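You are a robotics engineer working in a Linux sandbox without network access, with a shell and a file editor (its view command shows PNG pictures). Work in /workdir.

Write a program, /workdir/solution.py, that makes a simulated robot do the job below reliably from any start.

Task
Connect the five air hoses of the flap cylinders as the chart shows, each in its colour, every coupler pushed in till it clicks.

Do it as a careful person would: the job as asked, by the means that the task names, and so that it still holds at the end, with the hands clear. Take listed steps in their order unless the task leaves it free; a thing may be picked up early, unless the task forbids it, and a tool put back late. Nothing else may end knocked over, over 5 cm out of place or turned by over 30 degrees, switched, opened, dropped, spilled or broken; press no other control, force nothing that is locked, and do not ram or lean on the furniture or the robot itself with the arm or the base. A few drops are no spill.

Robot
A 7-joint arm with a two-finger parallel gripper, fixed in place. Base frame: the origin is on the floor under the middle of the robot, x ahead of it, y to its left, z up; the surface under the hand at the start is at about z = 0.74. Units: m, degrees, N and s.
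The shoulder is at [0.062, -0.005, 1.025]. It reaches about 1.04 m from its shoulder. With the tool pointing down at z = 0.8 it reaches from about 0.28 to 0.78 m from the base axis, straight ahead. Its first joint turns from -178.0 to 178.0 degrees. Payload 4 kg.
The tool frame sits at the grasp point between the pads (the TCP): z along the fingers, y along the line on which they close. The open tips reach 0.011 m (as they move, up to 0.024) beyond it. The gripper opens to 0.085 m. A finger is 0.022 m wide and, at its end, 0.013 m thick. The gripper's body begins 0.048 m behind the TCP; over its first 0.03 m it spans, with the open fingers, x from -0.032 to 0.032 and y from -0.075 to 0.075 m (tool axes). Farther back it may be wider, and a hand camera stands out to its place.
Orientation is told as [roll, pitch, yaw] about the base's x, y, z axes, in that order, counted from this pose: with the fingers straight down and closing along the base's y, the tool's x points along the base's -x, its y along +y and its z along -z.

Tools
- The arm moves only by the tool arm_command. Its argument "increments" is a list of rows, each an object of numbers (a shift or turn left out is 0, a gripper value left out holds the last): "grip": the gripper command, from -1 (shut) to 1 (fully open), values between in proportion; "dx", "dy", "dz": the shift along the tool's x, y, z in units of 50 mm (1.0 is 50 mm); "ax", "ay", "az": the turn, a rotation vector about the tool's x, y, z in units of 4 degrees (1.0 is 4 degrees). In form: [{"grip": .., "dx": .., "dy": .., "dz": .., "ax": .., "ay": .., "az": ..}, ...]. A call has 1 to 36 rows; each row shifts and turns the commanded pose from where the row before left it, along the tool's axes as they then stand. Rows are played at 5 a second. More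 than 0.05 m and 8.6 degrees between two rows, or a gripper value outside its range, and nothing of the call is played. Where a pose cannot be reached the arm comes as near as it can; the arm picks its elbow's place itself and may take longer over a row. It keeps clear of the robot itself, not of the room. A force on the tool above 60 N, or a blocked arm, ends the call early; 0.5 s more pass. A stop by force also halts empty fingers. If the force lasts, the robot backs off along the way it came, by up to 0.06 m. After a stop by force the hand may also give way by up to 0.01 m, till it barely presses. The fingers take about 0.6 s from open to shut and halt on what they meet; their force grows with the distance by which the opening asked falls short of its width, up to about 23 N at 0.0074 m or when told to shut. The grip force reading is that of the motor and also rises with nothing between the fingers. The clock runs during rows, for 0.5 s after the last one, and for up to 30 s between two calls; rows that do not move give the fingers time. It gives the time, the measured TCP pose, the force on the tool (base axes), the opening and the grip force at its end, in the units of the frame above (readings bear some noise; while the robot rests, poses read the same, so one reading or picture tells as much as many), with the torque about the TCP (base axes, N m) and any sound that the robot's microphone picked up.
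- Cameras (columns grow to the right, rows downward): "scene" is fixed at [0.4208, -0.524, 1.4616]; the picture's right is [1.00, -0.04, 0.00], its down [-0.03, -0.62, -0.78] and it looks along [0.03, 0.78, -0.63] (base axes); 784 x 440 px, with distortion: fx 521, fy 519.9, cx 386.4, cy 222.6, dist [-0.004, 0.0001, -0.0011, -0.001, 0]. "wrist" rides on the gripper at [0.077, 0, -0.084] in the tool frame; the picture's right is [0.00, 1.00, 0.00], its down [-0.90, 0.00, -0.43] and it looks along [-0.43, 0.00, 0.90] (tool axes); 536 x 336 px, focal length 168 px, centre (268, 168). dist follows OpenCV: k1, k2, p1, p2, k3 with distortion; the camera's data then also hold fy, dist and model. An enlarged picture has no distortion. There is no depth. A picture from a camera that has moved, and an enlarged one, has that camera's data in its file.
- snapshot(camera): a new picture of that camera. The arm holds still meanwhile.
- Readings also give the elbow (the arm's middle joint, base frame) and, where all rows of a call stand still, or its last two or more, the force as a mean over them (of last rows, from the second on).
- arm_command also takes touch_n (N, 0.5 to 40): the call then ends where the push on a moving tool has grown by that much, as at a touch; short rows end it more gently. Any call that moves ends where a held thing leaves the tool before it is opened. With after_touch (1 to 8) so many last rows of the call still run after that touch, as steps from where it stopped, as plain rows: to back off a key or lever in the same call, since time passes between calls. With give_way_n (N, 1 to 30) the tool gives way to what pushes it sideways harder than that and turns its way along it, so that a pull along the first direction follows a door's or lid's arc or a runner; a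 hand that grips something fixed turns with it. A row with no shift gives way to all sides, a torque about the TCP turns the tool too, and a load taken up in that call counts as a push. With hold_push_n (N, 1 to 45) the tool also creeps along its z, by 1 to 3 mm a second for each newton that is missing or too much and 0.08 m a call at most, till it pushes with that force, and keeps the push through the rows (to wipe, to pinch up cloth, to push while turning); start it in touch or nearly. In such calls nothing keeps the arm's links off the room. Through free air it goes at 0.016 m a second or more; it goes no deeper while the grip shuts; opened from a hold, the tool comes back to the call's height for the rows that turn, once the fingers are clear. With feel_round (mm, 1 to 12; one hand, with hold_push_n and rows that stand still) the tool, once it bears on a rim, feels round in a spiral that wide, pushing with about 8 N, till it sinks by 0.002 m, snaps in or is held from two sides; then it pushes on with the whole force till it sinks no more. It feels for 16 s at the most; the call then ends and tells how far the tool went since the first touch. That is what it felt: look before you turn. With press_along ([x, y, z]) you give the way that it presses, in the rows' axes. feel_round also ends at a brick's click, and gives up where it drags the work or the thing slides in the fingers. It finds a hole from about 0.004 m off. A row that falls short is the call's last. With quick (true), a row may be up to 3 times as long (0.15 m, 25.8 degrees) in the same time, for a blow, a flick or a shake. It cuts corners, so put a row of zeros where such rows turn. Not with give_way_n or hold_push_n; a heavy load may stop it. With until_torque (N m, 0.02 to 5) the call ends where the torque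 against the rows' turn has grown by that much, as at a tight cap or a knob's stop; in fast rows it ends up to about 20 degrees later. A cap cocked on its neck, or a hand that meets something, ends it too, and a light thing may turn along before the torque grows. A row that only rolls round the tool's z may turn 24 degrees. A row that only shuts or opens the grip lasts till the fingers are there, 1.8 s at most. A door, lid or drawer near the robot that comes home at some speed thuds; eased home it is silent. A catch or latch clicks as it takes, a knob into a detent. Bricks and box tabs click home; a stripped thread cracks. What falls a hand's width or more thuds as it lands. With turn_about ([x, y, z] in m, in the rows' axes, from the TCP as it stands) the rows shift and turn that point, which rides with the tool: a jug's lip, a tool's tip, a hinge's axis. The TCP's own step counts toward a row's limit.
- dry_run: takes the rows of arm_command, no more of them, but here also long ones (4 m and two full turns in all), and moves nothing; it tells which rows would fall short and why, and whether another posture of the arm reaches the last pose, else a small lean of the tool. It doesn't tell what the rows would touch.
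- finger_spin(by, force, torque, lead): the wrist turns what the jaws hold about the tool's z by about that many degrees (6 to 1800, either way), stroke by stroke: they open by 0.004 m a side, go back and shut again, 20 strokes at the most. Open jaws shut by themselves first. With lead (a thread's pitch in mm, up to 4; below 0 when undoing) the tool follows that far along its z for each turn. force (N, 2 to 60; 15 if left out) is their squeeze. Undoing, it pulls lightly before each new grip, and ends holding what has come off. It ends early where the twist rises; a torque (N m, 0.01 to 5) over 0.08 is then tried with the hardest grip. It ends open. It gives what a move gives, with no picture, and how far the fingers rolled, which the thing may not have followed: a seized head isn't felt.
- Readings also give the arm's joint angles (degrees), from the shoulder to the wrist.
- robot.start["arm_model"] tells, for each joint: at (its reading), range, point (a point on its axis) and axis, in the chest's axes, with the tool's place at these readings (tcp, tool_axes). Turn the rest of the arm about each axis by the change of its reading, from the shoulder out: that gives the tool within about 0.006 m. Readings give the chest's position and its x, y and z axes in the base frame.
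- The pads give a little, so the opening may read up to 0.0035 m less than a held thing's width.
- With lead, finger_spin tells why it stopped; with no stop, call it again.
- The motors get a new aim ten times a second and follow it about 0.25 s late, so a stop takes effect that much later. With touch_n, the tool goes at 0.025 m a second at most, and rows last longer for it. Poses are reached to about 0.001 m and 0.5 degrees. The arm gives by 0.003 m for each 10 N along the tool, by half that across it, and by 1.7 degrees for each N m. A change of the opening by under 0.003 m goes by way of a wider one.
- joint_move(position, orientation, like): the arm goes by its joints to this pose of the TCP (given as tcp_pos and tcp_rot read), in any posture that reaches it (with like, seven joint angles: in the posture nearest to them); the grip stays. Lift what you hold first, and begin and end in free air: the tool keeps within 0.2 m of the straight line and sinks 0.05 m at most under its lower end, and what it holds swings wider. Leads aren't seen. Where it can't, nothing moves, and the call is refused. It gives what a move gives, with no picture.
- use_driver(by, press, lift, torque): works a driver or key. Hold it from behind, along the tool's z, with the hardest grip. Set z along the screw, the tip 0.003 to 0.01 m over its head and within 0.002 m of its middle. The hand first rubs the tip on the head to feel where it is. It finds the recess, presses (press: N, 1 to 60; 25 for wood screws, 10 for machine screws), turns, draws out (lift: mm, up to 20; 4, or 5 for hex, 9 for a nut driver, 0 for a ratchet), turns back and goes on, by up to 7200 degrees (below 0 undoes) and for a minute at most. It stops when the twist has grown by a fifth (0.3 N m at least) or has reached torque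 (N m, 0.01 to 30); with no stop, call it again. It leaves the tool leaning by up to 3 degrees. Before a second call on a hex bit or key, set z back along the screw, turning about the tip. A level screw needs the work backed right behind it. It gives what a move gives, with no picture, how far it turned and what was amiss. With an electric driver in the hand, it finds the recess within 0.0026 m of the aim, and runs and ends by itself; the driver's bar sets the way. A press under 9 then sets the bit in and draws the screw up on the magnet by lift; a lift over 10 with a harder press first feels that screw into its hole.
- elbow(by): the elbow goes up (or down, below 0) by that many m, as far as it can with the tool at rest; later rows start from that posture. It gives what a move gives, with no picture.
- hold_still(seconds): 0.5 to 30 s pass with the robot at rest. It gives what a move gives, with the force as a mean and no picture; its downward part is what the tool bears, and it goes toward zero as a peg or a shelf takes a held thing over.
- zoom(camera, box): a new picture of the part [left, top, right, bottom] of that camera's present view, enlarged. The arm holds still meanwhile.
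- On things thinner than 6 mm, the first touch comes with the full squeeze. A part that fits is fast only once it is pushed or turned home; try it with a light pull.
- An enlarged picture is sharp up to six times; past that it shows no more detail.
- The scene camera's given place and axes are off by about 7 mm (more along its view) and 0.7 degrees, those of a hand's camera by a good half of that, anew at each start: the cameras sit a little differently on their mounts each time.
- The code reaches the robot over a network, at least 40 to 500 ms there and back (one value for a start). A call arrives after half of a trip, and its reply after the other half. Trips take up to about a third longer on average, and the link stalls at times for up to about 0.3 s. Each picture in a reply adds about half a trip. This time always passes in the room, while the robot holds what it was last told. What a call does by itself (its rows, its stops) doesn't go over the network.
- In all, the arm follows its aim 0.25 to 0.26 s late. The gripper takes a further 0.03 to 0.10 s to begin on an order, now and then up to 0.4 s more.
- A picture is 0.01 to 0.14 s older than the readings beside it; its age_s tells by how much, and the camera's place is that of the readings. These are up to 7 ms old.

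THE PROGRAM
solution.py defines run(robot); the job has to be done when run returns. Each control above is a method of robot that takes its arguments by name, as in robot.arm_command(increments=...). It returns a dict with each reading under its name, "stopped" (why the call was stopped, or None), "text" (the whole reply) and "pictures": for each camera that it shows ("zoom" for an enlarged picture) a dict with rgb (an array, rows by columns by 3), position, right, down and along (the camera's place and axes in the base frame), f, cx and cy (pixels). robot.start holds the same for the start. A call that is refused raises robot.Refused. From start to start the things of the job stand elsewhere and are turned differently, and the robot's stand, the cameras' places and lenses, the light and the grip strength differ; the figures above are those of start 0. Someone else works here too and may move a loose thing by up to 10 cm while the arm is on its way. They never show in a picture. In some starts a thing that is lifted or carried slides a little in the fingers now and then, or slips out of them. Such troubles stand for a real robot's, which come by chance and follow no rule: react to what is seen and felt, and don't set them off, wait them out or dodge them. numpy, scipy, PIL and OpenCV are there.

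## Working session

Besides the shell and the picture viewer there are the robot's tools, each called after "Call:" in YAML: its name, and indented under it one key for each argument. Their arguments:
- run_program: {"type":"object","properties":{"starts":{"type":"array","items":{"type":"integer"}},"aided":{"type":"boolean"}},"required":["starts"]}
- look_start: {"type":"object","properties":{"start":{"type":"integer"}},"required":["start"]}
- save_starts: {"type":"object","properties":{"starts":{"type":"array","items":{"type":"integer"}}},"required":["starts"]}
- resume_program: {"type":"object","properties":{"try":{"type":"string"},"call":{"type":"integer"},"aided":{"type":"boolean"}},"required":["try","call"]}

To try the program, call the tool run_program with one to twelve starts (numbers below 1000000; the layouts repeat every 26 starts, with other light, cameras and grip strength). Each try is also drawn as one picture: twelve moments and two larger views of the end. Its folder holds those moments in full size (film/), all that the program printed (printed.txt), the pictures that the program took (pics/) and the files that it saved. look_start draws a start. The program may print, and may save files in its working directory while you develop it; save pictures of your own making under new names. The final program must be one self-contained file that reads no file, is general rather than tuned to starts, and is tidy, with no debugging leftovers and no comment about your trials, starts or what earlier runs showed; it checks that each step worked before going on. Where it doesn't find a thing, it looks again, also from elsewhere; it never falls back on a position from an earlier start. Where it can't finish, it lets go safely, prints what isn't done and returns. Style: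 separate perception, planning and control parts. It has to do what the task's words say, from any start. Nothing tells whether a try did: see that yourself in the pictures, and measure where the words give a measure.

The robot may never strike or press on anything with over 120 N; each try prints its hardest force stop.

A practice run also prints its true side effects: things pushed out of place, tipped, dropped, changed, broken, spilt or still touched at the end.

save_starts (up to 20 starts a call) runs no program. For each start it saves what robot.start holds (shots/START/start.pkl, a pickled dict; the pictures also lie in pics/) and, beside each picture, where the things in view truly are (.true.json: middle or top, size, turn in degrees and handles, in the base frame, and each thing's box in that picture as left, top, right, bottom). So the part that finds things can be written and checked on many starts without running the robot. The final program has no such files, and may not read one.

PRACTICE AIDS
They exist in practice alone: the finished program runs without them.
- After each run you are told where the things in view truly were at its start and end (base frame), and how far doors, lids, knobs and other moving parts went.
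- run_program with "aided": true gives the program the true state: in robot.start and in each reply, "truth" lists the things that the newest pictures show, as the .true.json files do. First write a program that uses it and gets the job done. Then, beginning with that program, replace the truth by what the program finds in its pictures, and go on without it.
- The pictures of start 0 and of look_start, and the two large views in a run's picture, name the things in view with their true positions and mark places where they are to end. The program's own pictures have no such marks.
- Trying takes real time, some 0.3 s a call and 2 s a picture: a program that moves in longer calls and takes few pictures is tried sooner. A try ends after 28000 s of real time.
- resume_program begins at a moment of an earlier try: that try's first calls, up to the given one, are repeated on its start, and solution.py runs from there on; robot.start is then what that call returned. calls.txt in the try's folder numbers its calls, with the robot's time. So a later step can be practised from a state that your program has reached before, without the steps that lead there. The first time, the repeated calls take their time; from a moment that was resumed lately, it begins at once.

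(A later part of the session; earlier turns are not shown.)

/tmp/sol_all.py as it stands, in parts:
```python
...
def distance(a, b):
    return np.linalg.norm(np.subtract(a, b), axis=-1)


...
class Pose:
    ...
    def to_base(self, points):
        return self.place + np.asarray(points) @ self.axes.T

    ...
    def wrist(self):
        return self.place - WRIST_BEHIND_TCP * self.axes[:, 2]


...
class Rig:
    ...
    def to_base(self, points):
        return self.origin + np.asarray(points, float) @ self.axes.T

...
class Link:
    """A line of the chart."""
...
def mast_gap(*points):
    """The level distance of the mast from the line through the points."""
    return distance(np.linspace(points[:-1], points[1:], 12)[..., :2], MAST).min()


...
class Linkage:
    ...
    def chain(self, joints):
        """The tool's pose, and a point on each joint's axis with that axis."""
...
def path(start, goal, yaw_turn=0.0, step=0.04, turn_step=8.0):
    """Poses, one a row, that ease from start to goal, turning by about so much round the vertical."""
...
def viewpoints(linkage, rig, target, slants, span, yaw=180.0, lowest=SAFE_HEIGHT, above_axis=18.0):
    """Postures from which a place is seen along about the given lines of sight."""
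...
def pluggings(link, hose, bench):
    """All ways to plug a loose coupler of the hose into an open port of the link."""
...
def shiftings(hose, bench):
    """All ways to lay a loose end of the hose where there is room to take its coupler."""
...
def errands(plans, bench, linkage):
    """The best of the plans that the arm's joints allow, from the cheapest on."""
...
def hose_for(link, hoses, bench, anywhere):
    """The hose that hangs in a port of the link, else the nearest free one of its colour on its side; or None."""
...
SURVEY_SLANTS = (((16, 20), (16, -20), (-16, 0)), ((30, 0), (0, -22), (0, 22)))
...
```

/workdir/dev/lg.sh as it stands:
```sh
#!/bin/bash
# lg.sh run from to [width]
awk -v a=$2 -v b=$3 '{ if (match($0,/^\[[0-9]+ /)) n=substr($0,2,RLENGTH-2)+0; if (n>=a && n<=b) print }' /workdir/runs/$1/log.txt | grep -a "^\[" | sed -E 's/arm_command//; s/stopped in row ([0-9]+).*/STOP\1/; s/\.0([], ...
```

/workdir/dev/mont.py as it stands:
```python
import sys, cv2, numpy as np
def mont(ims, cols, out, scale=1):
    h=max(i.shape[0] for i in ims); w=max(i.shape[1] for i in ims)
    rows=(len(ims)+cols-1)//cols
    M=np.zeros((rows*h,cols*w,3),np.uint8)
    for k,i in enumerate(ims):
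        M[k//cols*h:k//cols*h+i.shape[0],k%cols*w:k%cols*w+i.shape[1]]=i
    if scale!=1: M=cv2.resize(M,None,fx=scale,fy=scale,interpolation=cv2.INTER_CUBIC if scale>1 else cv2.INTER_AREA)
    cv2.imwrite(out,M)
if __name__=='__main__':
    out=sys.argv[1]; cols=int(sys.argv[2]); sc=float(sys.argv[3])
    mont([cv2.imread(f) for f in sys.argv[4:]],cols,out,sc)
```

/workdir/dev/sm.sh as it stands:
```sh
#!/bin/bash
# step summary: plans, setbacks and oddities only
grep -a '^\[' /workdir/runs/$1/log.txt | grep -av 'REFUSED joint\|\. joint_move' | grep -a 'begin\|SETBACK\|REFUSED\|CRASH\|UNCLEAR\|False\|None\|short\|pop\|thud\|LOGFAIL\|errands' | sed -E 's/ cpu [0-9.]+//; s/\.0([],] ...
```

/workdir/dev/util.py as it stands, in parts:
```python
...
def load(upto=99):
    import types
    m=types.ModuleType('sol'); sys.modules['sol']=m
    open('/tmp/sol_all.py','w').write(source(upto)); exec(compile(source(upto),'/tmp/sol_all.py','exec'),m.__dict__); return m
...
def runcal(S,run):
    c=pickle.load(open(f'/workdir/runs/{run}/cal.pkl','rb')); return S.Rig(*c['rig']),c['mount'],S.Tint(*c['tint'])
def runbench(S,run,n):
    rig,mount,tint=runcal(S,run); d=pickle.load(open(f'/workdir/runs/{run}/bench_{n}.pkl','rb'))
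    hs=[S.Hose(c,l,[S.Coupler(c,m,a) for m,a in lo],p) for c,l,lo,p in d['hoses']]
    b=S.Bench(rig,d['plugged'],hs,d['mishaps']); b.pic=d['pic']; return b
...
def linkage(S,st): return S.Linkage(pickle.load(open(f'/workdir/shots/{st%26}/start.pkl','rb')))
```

```bash
cd /workdir && cat dev/src/30_coupler.py; cat dev/util.py dev/t42.py dev/pat.py
```

```text
# ======================================================================================
# Perception: couplers
# ======================================================================================

# Places on a coupler (along its axis, across it) that have its colour, and ones that have not.
COLOURED_SPOTS = np.array([*product((-0.001, -0.008, -0.015), (-0.004, 0.0, 0.004)),
                           (-0.021, 0.0), (-0.027, 0.0), (-0.033, 0.0)])
PLAIN_SPOTS = np.array([*product((-0.001, -0.008, -0.015), (-0.0095, 0.0095)),
                        *product((0.008, 0.014), (-0.003, 0.0, 0.003)), (-0.031, -0.0075), (-0.031, 0.0075)])


def coupler_likeness(views, colour, middles, axes):
    """For each view and each pose of a coupler, how well the colours agree (1 at best); NaN out of view."""
    spots = np.vstack([COLOURED_SPOTS, PLAIN_SPOTS])
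    weights = np.concatenate([np.full(len(COLOURED_SPOTS), 1 / len(COLOURED_SPOTS)),
                              np.full(len(PLAIN_SPOTS), -1.5 / len(PLAIN_SPOTS))])
    scores = []
    for view in views:
        side = unit(np.cross(axes, middles - view.place))
        points = middles[:, None] + spots[:, :1] * axes[:, None] + spots[:, 1:] * side[:, None]
        values, shown = view.colour_at(colour, points)
        scores.append(np.where(shown.mean(axis=1) > 0.85, values @ weights, np.nan))
    return np.array(scores)


def agreed(scores):
    """One score from those of the views: two must see the thing, and the worst of more counts little."""
    ranked = -np.sort(-np.nan_to_num(scores, nan=-9.0), axis=0)
    others = ranked[2:]
    weights = 0.4 * (others > -9.0)
    return (ranked[:2].clip(-1).sum(axis=0) + (weights * others.clip(0)).sum(axis=0)) / (2 + weights.sum(axis=0))


def thick_spots(views, colour, rig):
    """Places at which the colour is as thick as a sleeve in two views or more, the likeliest first."""
    thickness = [cv2.distanceTransform((view.colours[colour] > 0.5).astype(np.uint8), cv2.DIST_L2, 5)
                 for view in views]
    found = []
    for view, thick in zip(views, thickness):
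        smooth = cv2.GaussianBlur(thick, (0, 0), 1.5)
        rows, columns = np.nonzero((smooth == ndimage.maximum_filter(smooth, 9)) & (thick >= 2.0))
        depths = SLEEVE_RADIUS * view.focal[0] / thick[rows, columns, None] * np.linspace(0.6, 1.35, 120)
        rays = view.rays(np.column_stack([columns, rows]))
        points = view.place + depths[..., None] * (rays / (rays @ view.axes[:, 2])[:, None])[:, None]
        fits = []
        for other, other_thick in zip(views, thickness):
            pixels = other.project(points)
            share = sample(other_thick, pixels) * other.pixel_size(points) / SLEEVE_RADIUS
            fits.append(np.where(other.shows(pixels), 1 - np.abs(share - 1), np.nan))
        free = (rig.clearance(points) > -0.002) | (rig.to_rig(points)[..., 1] < BENCH_FRONT)
        fit = np.where(free & (rig.chart_clearance(points) > 0.01), agreed(np.array(fits)), 0.0)
        found += [(row.max(), line[row.argmax()]) for row, line in zip(fit, points) if row.max() > 0.62]
    spots = []
    for _, point in sorted(found, key=lambda f: -f[0]):
        if all(np.linalg.norm(point - other) > 0.006 for other in spots):
            spots.append(point)
    return spots[:30]


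def find_couplers(views, colour, rig):
    """The couplers of one colour that the views show, plugged or loose."""
    directions, shifts = spread_directions(400), np.array([0.003, 0.0075, 0.012])
    axes = np.repeat(directions, len(shifts), axis=0)
    found = []
    for spot in thick_spots(views, colour, rig):
        middles = spot + axes * np.tile(shifts, len(directions))[:, None]
        scores = agreed(coupler_likeness(views, colour, middles, axes))
        if scores.max() > 0.5:
            coupler = fit_coupler(views, Coupler(colour, middles[scores.argmax()], axes[scores.argmax()]))
            found.append((likeness_of(views, coupler), coupler))
    couplers = []
    for score, coupler in sorted(found, key=lambda f: -f[0]):
        apart = all(np.linalg.norm(coupler.at(-0.008) - other.at(-0.008)) > 0.011 for other in couplers)
        sunk = rig.clearance(coupler.middle) < 0.0 and rig.to_rig(coupler.middle)[1] > BENCH_FRONT
        if score > 0.66 and apart and not sunk:
            couplers.append(coupler)
    return couplers


def settled(coupler, rig, slack):
    """The coupler laid flat on the bench, where it is seen to lie nearly so."""
    rest = rig.origin[2] + BENCH_Z + SLEEVE_RADIUS
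    heights = coupler.at(np.array([SLEEVE_BACK, NUT_FACE]))[:, 2] - rest
    if heights.max() > slack or heights.min() < -0.006:
        return coupler
    return Coupler(coupler.colour, np.append(coupler.middle[:2], rest), unit(coupler.axis * [1, 1, 0]))


def sleeve_share(view, coupler):
    """The share of the coupler's sleeve that shows its colour."""
    along, aside = np.array([*product(np.linspace(-0.016, 0.0, 6), np.linspace(-0.005, 0.005, 5))]).T
    side = unit(np.cross(coupler.axis, coupler.middle - view.place))
    return view.colour_at(coupler.colour, coupler.at(along) + np.outer(aside, side))[0].mean()


def unseated(views, bench, suspect):
    """The ports in view whose coupler is missing or, where that is suspected, is hardly seen or stands proud."""
    ports = []
    for port, colour in bench.plugged.items():
        seat = bench.rig.seated(port, colour)
        showing = [view for view in views if view.shows(view.project(seat.middle), 25)]
        if len(showing) >= 2:
            share = np.mean([sleeve_share(view, seat) for view in showing])
            if share < 0.15 or suspect and (share < 0.33 or fit_coupler(showing, seat).middle[2] - seat.middle[2] > 0.0028):
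                ports.append(port)
    return ports


def likeness_of(views, coupler):
    return float(agreed(coupler_likeness(views, coupler.colour, coupler.middle[None], coupler.axis[None]))[0])


def flank(view, coupler, ends, radii, count):
    """Points of the outline of a cylinder or cone on the coupler's axis, with their outward directions."""
    to_camera = view.place - coupler.middle
    height = to_camera @ coupler.axis
    level_part = to_camera - height * coupler.axis
    near, slope = unit(level_part), (radii[1] - radii[0]) / (ends[1] - ends[0])
    cosine = (radii[0] + slope * (height - ends[0])) / max(np.linalg.norm(level_part), 1e-6)
    if abs(cosine) > 0.85:
        return np.zeros((0, 3)), np.zeros((0, 3))
    shares = np.tile(np.linspace(0.0, 1.0, count + 2)[1:-1], 2)
    radial = cosine * near + np.outer(np.repeat([-1, 1], count) * np.sqrt(1 - cosine ** 2), np.cross(coupler.axis, near))
    points = coupler.at(ends[0] + shares * (ends[1] - ends[0])) + (radii[0] + shares * (radii[1] - radii[0]))[:, None] * radial
    return points, unit(radial - slope * coupler.axis)


def rim(view, coupler, along, radius, count):
    """Points of the near half of a circle on the coupler, with the directions across it toward the tip."""
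    to_camera = view.place - coupler.middle
    near = unit(to_camera - (to_camera @ coupler.axis) * coupler.axis)
    angles = np.arcsin(np.linspace(-0.9, 0.9, count))
    radial = np.outer(np.cos(angles), near) + np.outer(np.sin(angles), np.cross(coupler.axis, near))
    points = coupler.at(along) + radius * radial
    outward = unit(np.cross(np.cross(coupler.axis, radial), points - view.place))
    return points, outward * np.sign(outward @ coupler.axis)[:, None]


def coloured_outline(view, coupler):
    parts = [flank(view, coupler, (SLEEVE_BACK, SLEEVE_FRONT), (SLEEVE_RADIUS, SLEEVE_RADIUS), 8),
             flank(view, coupler, (CONE_BACK, SLEEVE_BACK), (CONE_RADIUS, SLEEVE_RADIUS), 3),
             rim(view, coupler, SLEEVE_FRONT, SLEEVE_RADIUS, 9)]
    return np.vstack([points for points, _ in parts]), np.vstack([outward for _, outward in parts])


def colour_edges(view, colour, points, outward, reach):
    """How far out from each point the colour ends, and how clearly it does (0 to 1)."""
    steps = np.linspace(-reach, reach, 25)
    values, shown = view.colour_at(colour, points[:, None] + steps[:, None] * outward[:, None])
    drop = np.clip(values[:, :-1] - values[:, 1:], 0.0, None)
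    middles = (steps[:-1] + steps[1:]) / 2
    width = 1.5 * view.pixel_size(points)[:, None] + reach / 12
    nearby = np.exp(-0.5 * ((middles[:, None] - middles) / width[..., None]) ** 2)
    best = middles[(np.einsum("nij,nj->ni", nearby, drop) * (1 - 0.4 * np.abs(middles) / reach)).argmax(axis=1)]
    drop *= np.abs(middles - best[:, None]) < 2 * width
    total = drop.sum(axis=1)
    return drop @ middles / np.maximum(total, 1e-6), ramp(total, 0.3, 0.7) * shown.all(axis=1)


def nudged(coupler, points, outward, offsets, weights, shifts, spins):
    """The coupler moved, by the given kinds of shift and spin, so that its outline goes out by the offsets."""
    lever = 0.02
    effect = np.hstack([outward @ shifts.T, np.cross(points - coupler.middle, outward) @ spins.T / lever])
    motion, trust = np.zeros(effect.shape[1]), np.ones(len(offsets))
    for _ in range(6):
        weighted = effect * (weights ** 2 * trust)[:, None]
        motion = np.linalg.solve(weighted.T @ effect + np.eye(len(motion)) / 0.003 ** 2, weighted.T @ offsets)
        errors = np.abs(effect @ motion - offsets) * weights
        trust = 1 / (1 + (errors / max(1.0, 2 * np.median(errors))) ** 2)
    spin = np.degrees(motion[len(shifts):] @ spins / lever)
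    return Coupler(coupler.colour, coupler.middle + motion[:len(shifts)] @ shifts, turn(spin) @ coupler.axis)


def fit_coupler(views, coupler, reaches=(0.004, 0.003, 0.002, 0.002, 0.0015)):
    """The coupler moved till its coloured outline lies on the edges in the views."""
    for reach in reaches:
        parts = []
        for view in views:
            points, outward = coloured_outline(view, coupler)
            offsets, clear = colour_edges(view, coupler.colour, points, outward, reach)
            parts.append((points, outward, offsets, clear / (0.5 * np.abs(view.pixel_size(points)) + 0.0002)))
        coupler = nudged(coupler, *map(np.concatenate, zip(*parts)), np.eye(3), np.array(across(coupler.axis)))
    return coupler


def sharp_edges(view, coupler):
    """The edges of a held coupler that the pads leave in clear view, in short pieces; the sleeve's front first."""
    parts = [rim(view, coupler, SLEEVE_FRONT, SLEEVE_RADIUS, 45),
             rim(view, coupler, SLEEVE_BACK, SLEEVE_RADIUS, 27),
             rim(view, coupler, CONE_BACK, CONE_RADIUS, 9),
             rim(view, coupler, TIP, TIP_RADIUS, 9),
             flank(view, coupler, (0.012, 0.015), (NIPPLE_RADIUS, NIPPLE_RADIUS), 9),
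             flank(view, coupler, (0.0178, TAPER), (NIPPLE_RADIUS, NIPPLE_RADIUS), 9),
             flank(view, coupler, (TAPER, TIP), (NIPPLE_RADIUS, TIP_RADIUS), 9),
             flank(view, coupler, (CONE_BACK, SLEEVE_BACK), (CONE_RADIUS, SLEEVE_RADIUS), 9)]
    return [np.vstack(column).reshape(-1, 9, 3) for column in zip(*parts)]


def edge_offsets(view, coupler, reach):
    """For each piece of edge: its middle, its outward direction, how far out the picture has it and how clearly."""
    points, outward = sharp_edges(view, coupler)
    steps = np.arange(-reach, reach + 0.01, 0.25)
    size = view.pixel_size(coupler.middle)
    values = sample(view.smooth, view.project(points[:, :, None] + size * steps[:, None] * outward[:, :, None]),
                    cv2.INTER_CUBIC)
    values[:5] -= values[:5].mean(axis=-1, keepdims=True)
    contrast, steps = np.sqrt(distance(values[:, :, 4:], values[:, :, :-4])).mean(axis=1), steps[2:-2]
    best = (contrast * np.exp(-0.5 * (steps / reach) ** 2)).argmax(axis=1)
    peaks = contrast[np.arange(len(best)), best]
    weights = (contrast - 0.7 * peaks[:, None]).clip(1e-9) * (np.abs(steps - steps[best, None]) < 1.6)
    clear = ramp(peaks ** 2, 1.5, 10.0) * view.shows(view.project(points), 2).all(axis=1)
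    return points.mean(axis=1), unit(outward.mean(axis=1)), size * (weights @ steps) / weights.sum(axis=1), clear


def fit_edges(view, coupler, reaches, floor):
    """The held coupler moved onto the picture's edges, and the share of its edges above a floor that agree."""
    size = view.pixel_size(coupler.middle)
    spins = np.array([view.tool().axes[:, 1], 0.1 * unit(view.place - coupler.middle)])
    for reach in reaches:
        points, outward, offsets, clear = edge_offsets(view, coupler, reach)
        weights = clear * (points[:, 2] > floor) / (0.3 * size)
        coupler = nudged(coupler, points, outward, offsets, weights, np.eye(3), spins)
    points, _, offsets, clear = edge_offsets(view, coupler, 4)
    agreeing = ramp(clear, 0.0, 0.4) * ramp(np.abs(offsets) / size, 1.6, 0.6)
    return agreeing[points[:, 2] > floor].mean() if (points[:, 2] > floor).any() else 0.0, coupler


def fit_held(view, guess, floor=0.0):
    """The coupler between the pads, fitted to one close picture; None where it doesn't fit."""
    along = np.arange(-0.02, 0.02, 0.0003)
    bulge, closing = unit(view.place - guess.middle), view.tool().axes[:, 1]
    coloured = view.colour_at(guess.colour, guess.at(along) + SLEEVE_RADIUS * bulge)[0] - 0.5
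    middle = guess.at(along[np.cumsum(coloured).argmax()] - SLEEVE_FRONT)
    axis = unit(guess.axis - (guess.axis @ closing) * closing)
    fits = [fit_edges(view, guess, (6, 4, 4), floor)]
    for deeper, pivot in product((0.0, -0.004, 0.004), (0, -8, 8, -18, 18, -30, 30)):
        if fits[-1][0] > 0.9:
            break
        slid = Coupler(guess.colour, middle - deeper * bulge, turn(pivot * closing) @ axis)
        fits.append(fit_edges(view, slid, (12, 8, 5, 4, 4), floor))
    support, coupler = max(fits, key=lambda fit: fit[0])
    return coupler if support > 0.65 else None


# ======================================================================================
# Perception: hoses
# ======================================================================================

TRACE_STEP = 0.008


def hose_evidence(views, colour, points):
    """For each view, how much the points look like the middle of a hose of the colour; NaN out of view."""
    scores = []
    for view in views:
        pixels = view.project(points)
        own, covered = (sample(image, pixels) for image in view.hose_maps[colour])
        scores.append(np.where(view.shows(pixels) & (view.depth(points) > 0.03), np.maximum(own, 0.5 * covered), np.nan))
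    return np.array(scores)


def trace_hose(views, coupler, rig):
    """The line of the hose from a coupler on, a hose's length long, and how clearly each point is seen."""
    step, beam = TRACE_STEP, 250
    bends = np.array([(0.0, 0.0)] + [(np.tan(np.radians(bend)) * np.cos(side), np.tan(np.radians(bend)) * np.sin(side))
                                     for bend, count in ((6, 6), (13, 10), (22, 12))
                                     for side in np.arange(count) * 2 * np.pi / count])
    bend_cost = 3.0 * dot(bends, bends)
    lines, headings, totals = coupler.at(CONE_BACK)[None, None], -coupler.axis[None], np.zeros(1)
    for _ in range(round(HOSE_LENGTH / step)):
        first, second = across(headings)
        onward = unit(headings[:, None] + bends[:, :1] * first[:, None] + bends[:, 1:] * second[:, None])
        points = lines[:, -1, None] + step * onward
        gain = np.nan_to_num(hose_evidence(views, coupler.colour, points), nan=0.45).mean(axis=0)
        sunk = ramp(rig.clearance(points), 0.002, -0.004) * (rig.to_rig(points)[..., 1] > BENCH_FRONT)
        scores = (totals[:, None] + gain - sunk - bend_cost).ravel()
        points, onward = points.reshape(-1, 3), onward.reshape(-1, 3)
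        order = np.argsort(-scores)[:8 * beam]
        cells = np.hstack([points[order] / 0.002, onward[order] / 0.25]).round().astype(int) @ 1009 ** np.arange(6)
        kept = order[np.sort(np.unique(cells, return_index=True)[1])[:beam]]
        lines = np.concatenate([lines[kept // len(bends)], points[kept, None]], axis=1)
        headings, totals = onward[kept], scores[kept]
    return lines[0], agreed(hose_evidence(views, coupler.colour, lines[0]))


def seen_part(line, evidence):
    """The line up to where it is lost from sight for long."""
    lost = np.flatnonzero(ndimage.uniform_filter1d(evidence.clip(0), 7, mode="nearest") < 0.4)
    return line[:max(lost[0] - 1, 2)] if len(lost) else line


def find_hoses(views, bench):
    """The hoses that the views show."""
    rig, plugged, hoses = bench.rig, bench.plugged, []
    for colour in COLOURS:
        seats = {rig.seated(port, colour): port for port in plugged if plugged[port] == colour}
        loose = [settled(coupler, rig, 0.004) for coupler in find_couplers(views, colour, rig)
                 if all(distance(coupler.at(-0.008), seat.at(np.linspace(-0.05, 0.0, 6))).min() > 0.015 for seat in seats)]
        ends = [seat for seat in seats if sum(view.shows(view.project(seat.middle)) for view in views) >= 2] + loose
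        lines, partners = {}, {}
        for end in ends:
            if end in partners:
                continue
            line, evidence = trace_hose(views, end, rig)
            lines[end] = seen_part(line, evidence)
            gaps = {other: distance(line[-6:], other.at(CONE_BACK)).min() for other in [*seats, *loose]
                    if other is not end and other not in partners and (line[-4] - line[-7]) @ other.axis > 0}
            partner = min(gaps, key=gaps.get, default=None)
            if partner and gaps[partner] < 0.018 and evidence.clip(0).mean() > 0.55:
                partners[end], partners[partner] = partner, end
                lines[end] = line[:len(line) - 5 + distance(line[-6:], partner.at(CONE_BACK)).argmin()]
                lines.pop(partner, None)
        for end, line in lines.items():
            if end in partners or all(distance(lines[whole], end.at(-0.008)).min() > 0.012 for whole in partners if whole in lines):
                both = [end] + ([partners[end]] if end in partners else [])
                ports = [seats[c] for c in both if c in seats]
                line = line[::-1] if ports and end not in seats else line
                hoses.append(Hose(colour, line, [c for c in both if c not in seats], ports))
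    return hoses


import glob,json,pickle,sys,os,cv2,numpy as np
sys.path.insert(0,'/workdir/dev')
from mont import mont
def source(upto=99):
    return ''.join(open(f).read() for f in sorted(glob.glob('/workdir/dev/src/*.py')) if int(os.path.basename(f)[:2])<=upto)
def load(upto=99):
    import types
    m=types.ModuleType('sol'); sys.modules['sol']=m
    open('/tmp/sol_all.py','w').write(source(upto)); exec(compile(source(upto),'/tmp/sol_all.py','exec'),m.__dict__); return m
def picture(png):
    d=json.load(open(png[:-4]+'.json')); d={k:(np.array(v) if isinstance(v,list) else v) for k,v in d.items()}
    d['rgb']=cv2.imread(png)[...,::-1].copy(); return d

BGR={'red':(0,0,255),'blue':(255,128,0),'yellow':(0,220,255)}
def draw(S,v,couplers=(),lines=(),scale=1,gamma=0.8):
    im=(255*(v.rgb[...,::-1]/255.)**gamma).astype(np.uint8).copy()
    if scale!=1: im=cv2.resize(im,None,fx=scale,fy=scale,interpolation=cv2.INTER_CUBIC)
    P=lambda x:((v.project(x)+0.5)*scale-0.5)
    I=lambda p:tuple(int(round(k*16)) for k in np.clip(p,-2000,4000))
    for c in couplers:
        if v.depth(c.middle)<0.03: continue
        for p in P(S.coloured_outline(v,c)[0]): cv2.circle(im,I(p),12,(0,255,0),-1,cv2.LINE_AA,4)
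        cv2.line(im,I(P(c.middle)),I(P(c.at(S.TIP))),(255,0,255),1,cv2.LINE_AA,4)
    for l in lines:
        for p,d in zip(P(l),v.depth(l)):
            if d>0.03: cv2.circle(im,I(p),16,(255,255,255),-1,cv2.LINE_AA,4)
    return im
def runcal(S,run):
    c=pickle.load(open(f'/workdir/runs/{run}/cal.pkl','rb')); return S.Rig(*c['rig']),c['mount'],S.Tint(*c['tint'])
def runbench(S,run,n):
    rig,mount,tint=runcal(S,run); d=pickle.load(open(f'/workdir/runs/{run}/bench_{n}.pkl','rb'))
    hs=[S.Hose(c,l,[S.Coupler(c,m,a) for m,a in lo],p) for c,l,lo,p in d['hoses']]
    b=S.Bench(rig,d['plugged'],hs,d['mishaps']); b.pic=d['pic']; return b
def runviews(S,run,idx):
    rig,mount,tint=runcal(S,run); fs=sorted(glob.glob(f'/workdir/runs/{run}/pics/*_zoom.png'),key=lambda f:int(os.path.basename(f).split('_')[0]))
    return [S.View(picture(fs[i]),mount,tint) for i in idx]
def linkage(S,st): return S.Linkage(pickle.load(open(f'/workdir/shots/{st%26}/start.pkl','rb')))
from util import *
import re,time
S=load(); np.set_printoptions(suppress=True,linewidth=200,precision=2)
L=linkage(S,0); print(L.place(S.raised_posture(30))[0].place)
for run in sys.argv[1:]:
    st=int(run.split('start')[1]); L=linkage(S,st); log=open(f'/workdir/runs/{run}/log.txt',errors='ignore').read().splitlines(); n=None
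    rig=runcal(S,run)[0]
    for u in (-0.21,0.21):
      for sl in S.SURVEY_SLANTS:
        T=rig.to_base([u,-0.12,-0.01]); js=S.viewpoints(L,rig,T,sl,0.44)
        if u<0: print(' ',u,[round(S.mast_gap(*L.chain(j)[1][1::2]),2) for j in js],[(rig.to_rig(L.place(j)[0].to_base(S.CAMERA_PLACE))-rig.to_rig(T)).round(2).tolist() for j in js])
    for l in log:
        if m:=re.match(r'\[(\d+) \d+s\] survey',l): n=int(m.group(1))
        if m:=re.search(r'begin cpu \S+ (\w+)->(.+?) (hd \S+) .*(lean \d+).* (cost \S+)',l):
            colour,port=m.group(1,2)
            if port not in ('left ROD','left REAR','A','IN'): continue
            b=runbench(S,run,n); link=S.Link(colour,{'left ROD':('left ROD','A'),'A':('left ROD','A'),'left REAR':('left REAR','B'),'IN':('IN','AIR')}[port])
            h=S.hose_for(link,b.hoses,b,False); es=S.errands(S.pluggings(link,h,b),b,L)
            if not es: print(run,n,m.groups(),'NONE'); continue
            e=es[0]; tr=[e.posture]
            for p in (e.way_down+e.onward)[1:]: tr.append(L.reach(tr[-1],p))
            print(run,n,*m.groups(),'->',e.plan.seating.port,'hd',round(S.wrapped(e.plan.seating.heading-rig.yaw-90)),e.plan.grasp.lean,f'cost {e.plan.cost:.1f} {e.cost:.1f} swivel {e.posture[2]:.0f} gap {min(S.mast_gap(*L.chain(j)[1][1::2]) for j in tr):.3f}')
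def sub(f,a,b):
    p='/workdir/dev/src/'+f; s=open(p).read(); assert s.count(a)==1,(f,a,s.count(a)); open(p,'w').write(s.replace(a,b))
```

```bash
cd /workdir && dev/sm.sh 019_start18 200; grep -a -n "see_held.*None\|SETBACK" runs/01[489]_*/log.txt | cut -c1-170
```

```text
[28 110s] begin SHIFT red w 0.014 to [-0.43, -0.16, -0.02] from [-0.412, -0.194, -0.042] lean 0 op 0.032 tilt 0 wind 240 turn -5 cost 0.3 (g 0.1) #0 {222  [3.3, 3.6, 3.7]} {112  [0.3, 0.3, 0.3]}
[46 166s] begin red->IN hd 70 from [-0.444, -0.159, -0.042] lean 45 op 0.032 tilt 45 wind 257 turn -203 cost 5.1 (g 0.1) #0 {240  [5.1, 5.5, 6.4]}
[79 249s] begin red->AIR hd 0 from [0.061, -0.224, -0.037] lean 45 op 0.032 tilt 29 wind 37 turn -39 cost 2.3 (g 0.1) #0 {75  [3.3, 4.2, 6]}
[98 283s] push False
[102 290s] insert False
[106 307s] SETBACK the coupler didn't go into AIR
[116 343s] begin red->AIR hd 0 from [0.015, -0.265, -0.038] lean 45 op 0.032 tilt 34 wind 52 turn -51 cost 3.8 (g 1.7) #0 {9  [4]}
[145 419s] begin yellow->left ROD hd -40 from [-0.478, -0.068, -0.041] lean 38 op 0.032 tilt 51 wind 253 turn 52 cost 1.6 (g 0.2) #0 {431  [1.8, 2.7, 4.2]}
[172 495s] begin yellow->A hd 20 from [-0.053, -0.086, -0.035] lean 38 op 0.032 tilt 12 wind 48 turn -31 cost 0.6 (g 0.2) #0 {274  [0.7, 0.7, 1.3]}
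[206 583s] begin SHIFT blue w 0.014 to [-0.07, -0.17, -0.02] from [-0.106, -0.055, -0.034] lean 20 op 0.032 tilt 19 wind 37 turn 0 cost 4.1 (g 0.0) #0 {148  [11.2, 11.8, 12.4]} {41  [4.2, 4.5, 4.8]}
[225 647s] begin SHIFT blue w 0.006 to [-0.34, -0.16, -0.02] from [-0.095, -0.131, -0.04] lean 0 op 0.032 tilt 6 wind 221 turn -34 cost 3.8 (g 0.1) #0 {60  [8.3, 9.6, 11.1]} {124  [3.9, 3.9, 4]}
[242 717s] begin blue->B hd 10 from [-0.138, -0.015, -0.001] lean 45 op 0.032 tilt 40 wind 55 turn -70 cost 1.5 (g 0.0) #0 {302  [3.4, 3.6, 4.5]}
[271 791s] begin blue->left REAR hd -20 from [-0.137, -0.073, -0.028] lean 45 op 0.032 tilt 37 wind 314 turn 1 cost 0.1 (g 0.0) #0 {390  [0.3, 0.4, 0.6]}
[298 866s] begin yellow->right ROD hd 30 from [0.408, -0.231, -0.042] lean 45 op 0.032 tilt 45 wind 98 turn -43 cost 2.6 (g 0.1) #0 {432  [2.6, 3.3, 3.5]}
[327 936s] begin yellow->C hd -10 from [0.078, -0.106, -0.031] lean 38 op 0.032 tilt 15 wind 288 turn 69 cost 0.9 (g 0.0) #0 {196  [1, 1.1, 1.8, 1.9]}
[357 1016s] begin blue->D hd -20 from [-0.014, -0.185, -0.042] lean 38 op 0.032 tilt 38 wind 296 turn 72 cost 3.1 (g 0.1) #0 {186  [3.3, 3.4, 4.1]}
[384 1093s] begin blue->right REAR hd 10 from [0.317, -0.111, -0.032] lean 45 op 0.032 tilt 14 wind 82 turn -40 cost 0.2 (g 0.0) #0 {297  [0.3, 0.3, 0.8]}
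runs/014_start0/log.txt:564:[374 867s] SETBACK the fingers didn't get hold
runs/014_start0/log.txt:610:[398 924s] SETBACK the fingers didn't get hold
runs/014_start0/log.txt:634:[412 962s] SETBACK there is no room for the fingers
runs/014_start0/log.txt:667:[423 999s] SETBACK no way to take the red hose from IN to AIR
runs/014_start1/log.txt:82:[41 118s] SETBACK no way to take the red hose from IN to AIR
runs/014_start1/log.txt:143:[62 176s] SETBACK no way to take the red hose from IN to AIR
runs/014_start1/log.txt:204:[83 235s] SETBACK no way to take the red hose from IN to AIR
runs/014_start1/log.txt:265:[104 292s] SETBACK no way to take the red hose from IN to AIR
runs/014_start1/log.txt:326:[125 352s] SETBACK no way to take the red hose from IN to AIR
runs/014_start1/log.txt:784:[399 975s] SETBACK no way to take the red hose from IN to AIR
runs/014_start1/log.txt:845:[419 1034s] SETBACK no way to take the red hose from IN to AIR
runs/014_start1/log.txt:907:[440 1094s] SETBACK no way to take the red hose from IN to AIR
runs/014_start1/log.txt:969:[461 1154s] SETBACK no way to take the red hose from IN to AIR
runs/014_start18/log.txt:383:[246 720s] SETBACK no way to take the blue hose from left REAR to B
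runs/014_start18/log.txt:415:[258 764s] SETBACK no way to take the blue hose from left REAR to B
runs/014_start24/log.txt:684:[412 972s] SETBACK the fingers didn't get hold
runs/014_start24/log.txt:825:[492 1173s] SETBACK the fingers didn't get hold
runs/014_start24/log.txt:867:[516 1230s] SETBACK the fingers didn't get hold
runs/014_start24/log.txt:908:[538 1287s] SETBACK the fingers didn't get hold
runs/014_start24/log.txt:1026:[612 1471s] SETBACK the coupler didn't go into C
runs/014_start24/log.txt:1113:[661 1582s] SETBACK the fingers didn't get hold
runs/014_start24/log.txt:1156:[683 1643s] SETBACK the fingers didn't get hold
runs/014_start24/log.txt:1201:[706 1700s] SETBACK the fingers didn't get hold
runs/018_start17/log.txt:375:[233 564s] SETBACK there is no room for the fingers
runs/019_start18/log.txt:151:[106 307s] SETBACK the coupler didn't go into AIR
runs/019_start23/log.txt:216:[142 385s] SETBACK no way to take the red hose from IN to AIR
runs/019_start23/log.txt:580:[387 949s] SETBACK no way to take the red hose from IN to AIR
runs/019_start23/log.txt:608:[399 991s] SETBACK no way to take the red hose from IN to AIR
runs/019_start23/log.txt:637:[411 1033s] SETBACK no way to take the red hose from IN to AIR
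runs/019_start23/log.txt:665:[423 1076s] SETBACK no way to take the red hose from IN to AIR
```

```bash
cd /workdir && for s in 25 1 18 24 17 19; do echo "== $s"; grep -a -B1 -A2 REFUSED runs/019_start$s/log.txt | grep -a 'REFUSED\|joint_move\|arm_command' | sed -E 's/F \[.*j \[/j [/; s/\.0([],])/\1/g; s/ +/ /g' | cut -c1-210 | head -12; done
```

```text
== 25
[14 45s] REFUSED joint_move it found no way there; nothing moved
[15 52s] . joint_move 0 [0.4176, 0.208, 1.1035] [-1, 5, -156] j [27, 10, -4, 85, 1, 80, -7] 
[15 52s] REFUSED joint_move it found no way there; nothing moved
[16 60s] . joint_move 0 [0.235, -0.0265, 1.0397] [-27, 50, -130] j [-61, 12, 2, 122, -28, 95, 136] 
[31 107s] . arm_command 12 {} [0.0818, 0.4278, 1.06] [-3, -3, 128] j [88, 14, 1, 88, -0, 74, -138] 
[31 107s] REFUSED joint_move it found no way there; nothing moved
[32 112s] . joint_move 0 [0.4172, 0.2076, 1.103] [-4, -3, 90] j [30, 10, 1, 85, -0, 80, -120] 
[32 112s] REFUSED joint_move it found no way there; nothing moved
[33 126s] . joint_move 0 [0.2351, -0.0261, 1.0401] [-27, 50, -131] j [-61, 12, 2, 122, -28, 95, 136] 
[47 171s] . arm_command 12 {} [0.0528, 0.4482, 1.055] [-4, -5, 132] j [91, 14, 1, 88, -0, 70, -139] 
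[47 171s] REFUSED joint_move it found no way there; nothing moved
[48 175s] . joint_move 0 [0.4176, 0.208, 1.1038] [-4, -2, 89] j [30, 10, 0, 85, 0, 80, -121] 
== 1
[20 64s] REFUSED joint_move it found no way there; nothing moved
[21 76s] . joint_move 0 [0.417, 0.2072, 1.1038] [-4, 2, 143] j [32, 10, 2, 85, -0, 80, -67] 
[21 76s] REFUSED joint_move it found no way there; nothing moved
[21 76s] REFUSED joint_move it found no way there; nothing moved
[22 78s] . joint_move 0 [0.4169, 0.2079, 1.1037] [-5, -2, 103] j [32, 10, 2, 85, -0, 80, -106] 
[22 78s] REFUSED joint_move it found no way there; nothing moved
[23 90s] . joint_move 0 [0.0046, 0.564, 1.0679] [12, 17, -49] j [93, 21, -3, 80, 2, 59, 33] 
[118 304s] . arm_command 14 {} [0.0747, 0.5673, 1.0468] [19, -18, 1] j [90, 24, -14, 82, 30, 61, 71] 
[118 304s] REFUSED joint_move it found no way there; nothing moved
[119 308s] . joint_move 0 [0.4167, 0.2076, 1.1041] [1, 5, -134] j [30, 10, 0, 85, -0, 80, 16] 
[119 308s] REFUSED joint_move it found no way there; nothing moved
[120 311s] . joint_move 0 [0.2694, 0.2575, 1.0404] [-29, 31, -127] j [15, -2, 3, 125, -47, 64, 73] 
== 18
[21 70s] REFUSED joint_move it found no way there; nothing moved
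[22 83s] . joint_move 0 [0.4175, 0.2078, 1.1039] [-4, 3, 153] j [32, 10, 2, 85, -1, 80, -56] 
[22 83s] REFUSED joint_move it found no way there; nothing moved
[22 83s] REFUSED joint_move it found no way there; nothing moved
[23 87s] . joint_move 0 [0.4175, 0.2077, 1.104] [-5, -0, 115] j [32, 10, 3, 85, -0, 80, -94] 
[23 87s] REFUSED joint_move it found no way there; nothing moved
[23 87s] REFUSED joint_move it found no way there; nothing moved
[24 90s] . joint_move 0 [0.4172, 0.2074, 1.1039] [-5, -2, 96] j [31, 10, 2, 85, -0, 80, -114] 
[24 90s] REFUSED joint_move it found no way there; nothing moved
[25 104s] . joint_move 0 [0.14, 0.5453, 1.0431] [14, 8, -37] j [80, 22, -2, 81, 0, 60, 60] 
== 24
[14 44s] REFUSED joint_move it found no way there; nothing moved
[15 51s] . joint_move 0 [0.4165, 0.2076, 1.1033] [-1, 5, -156] j [27, 10, -4, 85, 1, 80, -6] 
[15 51s] REFUSED joint_move it found no way there; nothing moved
[16 59s] . joint_move 0 [0.2351, -0.0245, 1.0402] [-27, 50, -131] j [-60, 12, 3, 122, -28, 95, 136] 
[95 238s] . arm_command 13 {} [0.3192, 0.3789, 1.046] [-1, -16, 34] j [69, 11, 10, 97, 7, 58, 152] 
[95 238s] REFUSED joint_move it found no way there; nothing moved
[96 245s] . joint_move 0 [0.4172, 0.2073, 1.1039] [2, 5, -126] j [30, 10, 0, 85, -0, 80, 24] 
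[96 245s] REFUSED joint_move it found no way there; nothing moved
[97 252s] . joint_move 0 [0.2346, -0.0252, 1.0397] [-27, 50, -131] j [-62, 12, 1, 122, -28, 95, 136] 
[174 430s] . arm_command 13 {} [0.1268, 0.4309, 1.0441] [0, -19, 25] j [71, 15, -29, 95, 27, 69, 98] 
[174 430s] REFUSED joint_move it found no way there; nothing moved
[175 437s] . joint_move 0 [0.4174, 0.2076, 1.1034] [-0, 5, -152] j [32, 10, 2, 85, -0, 80, -2] 
== 17
[225 533s] . arm_command 13 {} [0.4856, 0.1152, 1.0439] [-0, -13, 15] j [-16, 13, -39, 97, 11, 60, 169] 
[225 533s] REFUSED joint_move it found no way there; nothing moved
[226 536s] . joint_move 0 [0.4167, 0.2079, 1.1039] [3, -4, -8] j [29, 10, -2, 85, 0, 80, 142] 
[226 536s] REFUSED joint_move it found no way there; nothing moved
[227 540s] . joint_move 0 [0.5442, -0.1607, 1.0403] [-12, 38, -121] j [-39, 39, -1, 65, -34, 96, 104] 
== 19
[130 322s] REFUSED joint_move it found no way there; nothing moved
[131 332s] . joint_move 0 [0.4168, 0.2074, 1.1029] [-4, 3, 156] j [30, 10, -0, 85, -0, 80, -54] 
[131 332s] REFUSED joint_move it found no way there; nothing moved
[132 337s] . joint_move 0 [0.3726, 0.3375, 1.0586] [-8, -0, 136] j [45, 15, -3, 87, 1, 70, -92] 
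[171 418s] . arm_command 14 {} [0.0841, 0.5902, 1.0455] [22, -15, -9] j [94, 27, -5, 78, 25, 61, 66] 
[171 418s] REFUSED joint_move it found no way there; nothing moved
[172 422s] . joint_move 0 [0.4172, 0.207, 1.1034] [1, 5, -136] j [33, 10, 4, 85, -1, 80, 15] 
[172 422s] REFUSED joint_move it found no way there; nothing moved
[173 426s] . joint_move 0 [0.2701, 0.2575, 1.0403] [-29, 31, -126] j [19, -1, 6, 124, -47, 64, 73] 
```

```bash
cd /workdir && sed -n 12,20p runs/019_start25/calls.txt | cut -c1-250; ls runs/019_start25 | head -30; cat dev/t41.py; dev/lg.sh 019_start18 79 106 200
```

```text
12 27.9 s zoom
13 44.8 s joint_move
14 45.1 s zoom
15 52.1 s joint_move
16 60.5 s joint_move
17 60.9 s zoom
18 66.9 s joint_move
19 67.2 s zoom
20 84.8 s joint_move
bench_116.pkl
bench_144.pkl
bench_172.pkl
bench_19.pkl
bench_202.pkl
bench_208.pkl
bench_226.pkl
bench_254.pkl
bench_283.pkl
bench_289.pkl
bench_318.pkl
bench_346.pkl
bench_36.pkl
bench_52.pkl
bench_82.pkl
bench_88.pkl
cal.pkl
calls.txt
film
film.png
log.txt
pics
printed.txt
solution.py
from util import *
import re,ast
S=load(); np.set_printoptions(suppress=True,linewidth=200,precision=3)
MAST=np.array([-0.047,0.167])
def parts(L,j):
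    link,pts=S.Pose(np.zeros(3),np.eye(3)),[]
    for point,axis,rot in zip(L.points,L.axes,S.turn(L.axes*(j-L.at)[:,None])):
        pts.append(link.to_base(point)); link=S.Pose(link.to_base(point-rot@point),link.axes@rot)
    return np.array(pts)
for d in sorted(glob.glob(f'/workdir/runs/{sys.argv[1]}_*')):
    st=int(d.split('start')[1]); L=linkage(S,st); segs=[[]]; names=['']
    for l in open(d+'/log.txt',errors='ignore'):
        if 'survey cpu' in l: segs.append([]); names.append('')
        if m:=re.search(r'begin cpu \S+ (.*?) from',l): names[-1]=m.group(1)
        if (m:=re.search(r' j (\[.*?\])',l)): segs[-1].append(np.array(ast.literal_eval(m.group(1))))
    out=[]
    for n,s in zip(names,segs):
        if not s: continue
        s=np.array(s); P=[parts(L,j) for j in s]; g=min(S.distance(np.linspace(p[[1,3]],p[[3,5]],15)[...,:2],MAST).min() for p in P); ez=min(p[3][2] for p in P)
        if s[:,5].min()<8 or g<0.07 or np.abs(s[:,2]).max()>75: out.append(f"{n}: j6 {s[:,5].min():.0f} j3 {np.abs(s[:,2]).max():.0f} g {g:.2f} ez {ez:.2f}")
    print(st,' | '.join(out))
[79 249s] . 13 [0.3763, 0.2427, 0.8504] [-10, 28, 82] F [0.1, -0.8, 0.1] op 0.0316 gf 0.0 j [74, 42, 33, 98, 3, 61, -143] 
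[79 249s] begin cpu 0.0 red->AIR hd 0 from [0.061, -0.224, -0.037] lean 45 op 0.032 tilt 29 wind 37 turn -39 cost 2.3 (g 0.1) #0
[80 249s] . zoom #20
[81 252s] . 6 [0.4467, 0.2389, 0.8108] [-10, 28, 82] F [0.2, 0.1, -0.8] op 0.0316 gf 0.0 j [66, 50, 32, 90, 2, 59, -138] 
[82 252s] . zoom #21
[82 252s] sight cpu 0.2 moved [1.1, 0, -1.2] 5 deg err [0.2, -0.1, -1.4] tilt 81/77
[83 255s] . 4 [0.4513, 0.2416, 0.7888] [-12, 32, 84] F [-0.5, -0.4, 0.7] op 0.0316 gf 0.1 j [68, 55, 32, 89, 4, 58, -139] 
[84 257s] . 6 {'touch_n': 4.0} [0.4523, 0.2399, 0.7708] [-12, 32, 84] F [0, 0, -0.7] op 0.0316 gf 0.0 j [68, 57, 32, 89, 3, 56, -139] 
[85 258s] . 1 [0.4523, 0.2401, 0.771] [-12, 32, 84] F [-0.2, 0.3, 0] op 0.0141 gf 41.9 j [68, 57, 32, 89, 3, 56, -139] 
[86 261s] . 8 [0.4492, 0.2411, 0.8738] [-11, 32, 84] F [-0.9, 0.1, -0.6] op 0.0141 gf 42.1 j [69, 47, 35, 87, 6, 68, -136] 
[87 261s] . zoom #22
[87 261s] see_held cpu 0.2 [2.99, -0.12, 24.84] yaw/pivot [0.5, 40.7] err [0.6, 0.4, -0.3] tilt 82/82
[88 261s] . dry_run 
[89 267s] . 22 [0.5078, 0.6002, 0.8434] [-1, -49, 46] F [-2.4, -1.5, 0.4] op 0.0141 gf 41.8 j [58, 50, 1, 92, -40, -14, -149] 
[90 267s] . zoom #23
[90 267s] see_held cpu 0.9 [2.91, -0.1, 24.91] yaw/pivot [0.4, 39.7] err [1, 1, -0] tilt 1/1
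[91 270s] . 4 [0.5084, 0.6, 0.8363] [-0, -50, 45] F [-0.9, -1.2, -0.7] op 0.0141 gf 42.0 j [56, 52, -2, 92, -38, -17, -150] 
[92 272s] . 2 [0.5076, 0.5987, 0.8339] [-0, -50, 45] F [-1.7, -0.6, 0.1] op 0.0141 gf 41.7 j [56, 52, -2, 93, -37, -18, -150] 
[93 273s] . 2 [0.5075, 0.5988, 0.8341] [-0, -50, 45] F [-0.5, -1.3, -0.9] op 0.0141 gf 41.9 j [56, 52, -2, 93, -37, -18, -150] 
[94 274s] . 2 [0.5078, 0.5995, 0.8324] [-0, -50, 45] F [-0.9, -1.2, 0.7] op 0.0141 gf 41.8 j [55, 52, -2, 92, -37, -18, -150] 
[95 277s] . 8 {'touch_n': 6.0} [0.5077, 0.5993, 0.8288] [-0, -51, 45] F [1.7, 0.2, 3.3] op 0.0141 gf 41.9 j [55, 52, -3, 93, -36, -19, -150] 
[96 280s] . 11 {'touch_n': 30.0} [0.5078, 0.5997, 0.824] [-0, -52, 45] F [-6.5, -8.8, 20.3] op 0.0141 gf 42.0 j [54, 53, -5, 93, -35, -22, -151] 
[97 282s] . 4 {'touch_n': 30.0} [0.5086, 0.6007, 0.8235] [-0, -52, 45] F [-8, -12.4, 25.8] op 0.0141 gf 41.8 j [55, 54, -4, 93, -33, -22, -154] 
[98 283s] . 4 {'touch_n': 30.0} [0.5087, 0.6009, 0.8232] [-0, -52, 45] F [-8, -12.3, 30.9] op 0.0141 gf 41.6 j [55, 54, -4, 93, -33, -23, -154] 
[98 283s] push cpu 0.0 False
[99 283s] . zoom #24
[99 283s] see_held cpu 0.7 [3.13, -0.14, 24.26] yaw/pivot [0.2, 34.9] err [0.2, 1, -0.1] tilt 2/3
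[100 287s] . 1 [0.508, 0.6004, 0.8232] [-0, -52, 45] F [-1.4, -0.8, -1.1] op 0.0216 gf 0.0 j [54, 54, -5, 94, -33, -23, -154] 
[101 289s] . 6 [0.5089, 0.6003, 0.8259] [-0, -50, 45] F [-0.2, -1, 0.6] op 0.0216 gf 0.1 j [55, 53, -2, 92, -36, -18, -151] 
[102 290s] . 1 [0.508, 0.6003, 0.8264] [-0, -50, 45] F [-0.8, 0.2, 1] op 0.014 gf 41.6 j [55, 53, -3, 92, -36, -18, -151] 
[102 290s] insert cpu 1.7 False
[103 296s] . 25 [0.4504, 0.2406, 0.8756] [-12, 32, 84] F [-0.3, -0.8, 0] op 0.014 gf 42.4 j [77, 51, 50, 87, -6, 68, -126] 
[104 302s] . 23 {'touch_n': 3.0} [0.4493, 0.2405, 0.7683] [-12, 32, 84] F [0.2, 0.1, 1.4] op 0.014 gf 41.8 j [75, 61, 46, 90, -11, 57, -128] STOP23
[105 303s] . 1 [0.4498, 0.2405, 0.7693] [-12, 32, 84] F [0.8, -0.2, 2.7] op 0.032 gf 0.0 j [75, 61, 46, 90, -11, 57, -128] 
[106 307s] . 14 [0.3919, 0.3298, 1.0621] [-12, 2, 90] F [0.2, 0.3, -0.3] op 0.0321 gf 0.0 j [87, 21, 51, 86, -8, 72, -127] 
[106 307s] SETBACK the coupler didn't go into AIR
```

```bash
cd /workdir/dev && cat > t43.py <<'E'
from util import *
import re
S=load(); np.set_printoptions(suppress=True,linewidth=220,precision=3)
def show(L,j,tag):
    pose,pts,_=L.chain(j); pts=np.array(pts)
    print(tag,np.round(j).astype(int),'tcp',pose.place,'wrist',pose.wrist(),'elbow',pts[3],'gap %.3f'%S.mast_gap(*pts[1::2]),'wristgap %.3f'%S.distance(pose.wrist()[:2],S.MAST), 'cam',pose.to_base(S.CAMERA_PLACE))
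for run in sorted(glob.glob('/workdir/runs/019_*')):
    run=os.path.basename(run); st=int(run.split('start')[1]); L=linkage(S,st); rig=runcal(S,run)[0]
    js=S.viewpoints(L,rig,rig.to_base([-0.21,-0.12,-0.01]),S.SURVEY_SLANTS[0],0.44)
    show(L,js[0],f'{st:2d} view')
for run,n in (('019_start1',20),('019_start18',21)):
    st=int(run.split('start')[1]); L=linkage(S,st); b=runbench(S,run,n); link=S.Link('red',('IN','AIR')); h=S.hose_for(link,b.hoses,b,False)
    for e in S.errands(S.pluggings(link,h,b),b,L): show(L,e.posture,f'{st} plug {e.cost:.1f}')
    for e in S.errands(S.shiftings(h,b),b,L): show(L,e.posture,f'{st} shift {e.cost:.1f}')
E
ls ../runs/019_start1/bench* ../runs/019_start18/bench* | head -30 | xargs -n1 basename | tr '\n' ' '; python3 t43.py
```

```text
bench_123.pkl bench_149.pkl bench_178.pkl bench_184.pkl bench_20.pkl bench_203.pkl bench_232.pkl bench_262.pkl bench_289.pkl bench_317.pkl bench_40.pkl bench_68.pkl bench_96.pkl bench_112.pkl bench_141.pkl bench_168.pkl bench_202.pkl bench_21.pkl bench_221.pkl bench_238.pkl bench_267.pkl bench_294.pkl bench_323.pkl bench_353.pkl bench_380.pkl bench_42.pkl bench_75.pkl  1 view [101   0   0 103  23  71 -41] tcp [0.104 0.364 1.096] wrist [-0.001  0.298  1.38 ] elbow [ 0.066 -0.002  1.445] gap 0.074 wristgap 0.139 cam [0.101 0.414 1.198]
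13 view [101   1   0 111  36  57 -51] tcp [0.139 0.395 1.066] wrist [0.002 0.294 1.324] elbow [0.063 0.011 1.445] gap 0.075 wristgap 0.136 cam [0.123 0.432 1.172]
15 view [ 88  -1   0 103  21  66 -28] tcp [0.175 0.364 1.096] wrist [0.071 0.297 1.38 ] elbow [ 0.065 -0.01   1.445] gap 0.116 wristgap 0.176 cam [0.173 0.413 1.199]
17 view [ 69 -26   0 120  15  67  -5] tcp [0.21  0.187 1.096] wrist [0.106 0.121 1.38 ] elbow [-0.003 -0.174  1.403] gap 0.160 wristgap 0.160 cam [0.208 0.237 1.199]
18 view [ 95  -4   0 117  35  54 -45] tcp [0.175 0.36  1.064] wrist [0.037 0.259 1.323] elbow [ 0.068 -0.029  1.444] gap 0.094 wristgap 0.125 cam [0.158 0.397 1.171]
19 view [101  -1   0 103  23  71 -41] tcp [0.104 0.363 1.096] wrist [-0.     0.297  1.38 ] elbow [ 0.066 -0.003  1.446] gap 0.074 wristgap 0.138 cam [0.102 0.413 1.199]
22 view [ 86  -3   0 106  23  65 -48] tcp [0.193 0.341 1.091] wrist [0.077 0.283 1.372] elbow [ 0.064 -0.023  1.445] gap 0.119 wristgap 0.169 cam [0.208 0.378 1.198]
23 view [ 85 -20   0 128  31  53 -33] tcp [0.209 0.254 1.064] wrist [0.072 0.153 1.323] elbow [ 0.052 -0.145  1.42 ] gap 0.120 wristgap 0.120 cam [0.193 0.291 1.171]
24 view [ 161  -13    0  132   35   88 -103] tcp [0.054 0.19  1.057] wrist [-0.112  0.058  1.283] elbow [ 0.15  -0.026  1.435] gap 0.123 wristgap 0.127 cam [0.024 0.214 1.164]
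25 view [ 161  -13    0  132   35   88 -103] tcp [0.054 0.19  1.057] wrist [-0.112  0.058  1.283] elbow [ 0.15  -0.025  1.435] gap 0.124 wristgap 0.127 cam [0.024 0.214 1.164]
 4 view [101  -1   0 103  23  71 -41] tcp [0.105 0.364 1.096] wrist [-0.     0.297  1.38 ] elbow [ 0.066 -0.003  1.446] gap 0.074 wristgap 0.139 cam [0.102 0.413 1.199]
 9 view [ 85 -20   0 128  31  53 -32] tcp [0.21  0.254 1.065] wrist [0.073 0.154 1.323] elbow [ 0.052 -0.145  1.42 ] gap 0.121 wristgap 0.121 cam [0.194 0.291 1.171]
1 plug 2.4 [  96   19    0   84   12   87 -147] tcp [0.08  0.393 1.055] wrist [0.01  0.437 1.353] elbow [0.051 0.134 1.424] gap 0.093 wristgap 0.276 cam [0.11  0.349 1.155]
1 plug 2.5 [  96   19    0   84   12   87 -147] tcp [0.08  0.393 1.055] wrist [0.01  0.437 1.353] elbow [0.051 0.134 1.424] gap 0.093 wristgap 0.276 cam [0.11  0.349 1.155]
1 plug 7.3 [ 121   20   35   85    2   86 -135] tcp [0.08  0.393 1.055] wrist [0.01  0.438 1.353] elbow [-0.01   0.131  1.419] gap 0.040 wristgap 0.277 cam [0.11  0.349 1.155]
1 shift 0.5 [95 21  0 80  0 59 34] tcp [0.005 0.565 1.068] wrist [0.015 0.458 1.359] elbow [0.051 0.151 1.417] gap 0.095 wristgap 0.297 cam [-0.041  0.591  1.169]
1 shift 0.5 [  95   22    0   79   -1   58 -144] tcp [-0.     0.571  1.067] wrist [0.014 0.462 1.357] elbow [0.051 0.155 1.416] gap 0.096 wristgap 0.301 cam [0.054 0.487 1.123]
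1 shift 0.5 [  63   12    0   90    0   81 -114] tcp [0.231 0.343 1.063] wrist [0.237 0.354 1.372] elbow [0.104 0.076 1.436] gap 0.176 wristgap 0.340 cam [0.281 0.286 1.148]
18 plug 3.3 [ 100   22   35   83    1   83 -134] tcp [0.222 0.39  1.048] wrist [0.164 0.442 1.347] elbow [0.038 0.162 1.412] gap 0.085 wristgap 0.347 cam [0.235 0.335 1.147]
18 plug 3.6 [ 100   22   35   83    1   83 -134] tcp [0.222 0.39  1.048] wrist [0.164 0.442 1.347] elbow [0.038 0.162 1.412] gap 0.085 wristgap 0.347 cam [0.235 0.335 1.147]
18 plug 3.7 [ 100   22   35   83    1   83 -134] tcp [0.222 0.39  1.048] wrist [0.164 0.442 1.347] elbow [0.038 0.162 1.412] gap 0.085 wristgap 0.347 cam [0.235 0.335 1.147]
18 shift 0.3 [82 22  0 81  0 60 61] tcp [0.139 0.546 1.043] wrist [0.127 0.461 1.34 ] elbow [0.089 0.158 1.414] gap 0.136 wristgap 0.342 cam [0.075 0.568 1.134]
18 shift 0.3 [  82   23    0   81    0   60 -120] tcp [0.133 0.551 1.042] wrist [0.121 0.465 1.339] elbow [0.087 0.161 1.413] gap 0.134 wristgap 0.342 cam [0.19  0.482 1.112]
18 shift 0.3 [  88   23    0   78    8   64 -124] tcp [0.117 0.549 1.056] wrist [0.075 0.47  1.352] elbow [0.071 0.162 1.413] gap 0.118 wristgap 0.327 cam [0.17  0.485 1.134]
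```

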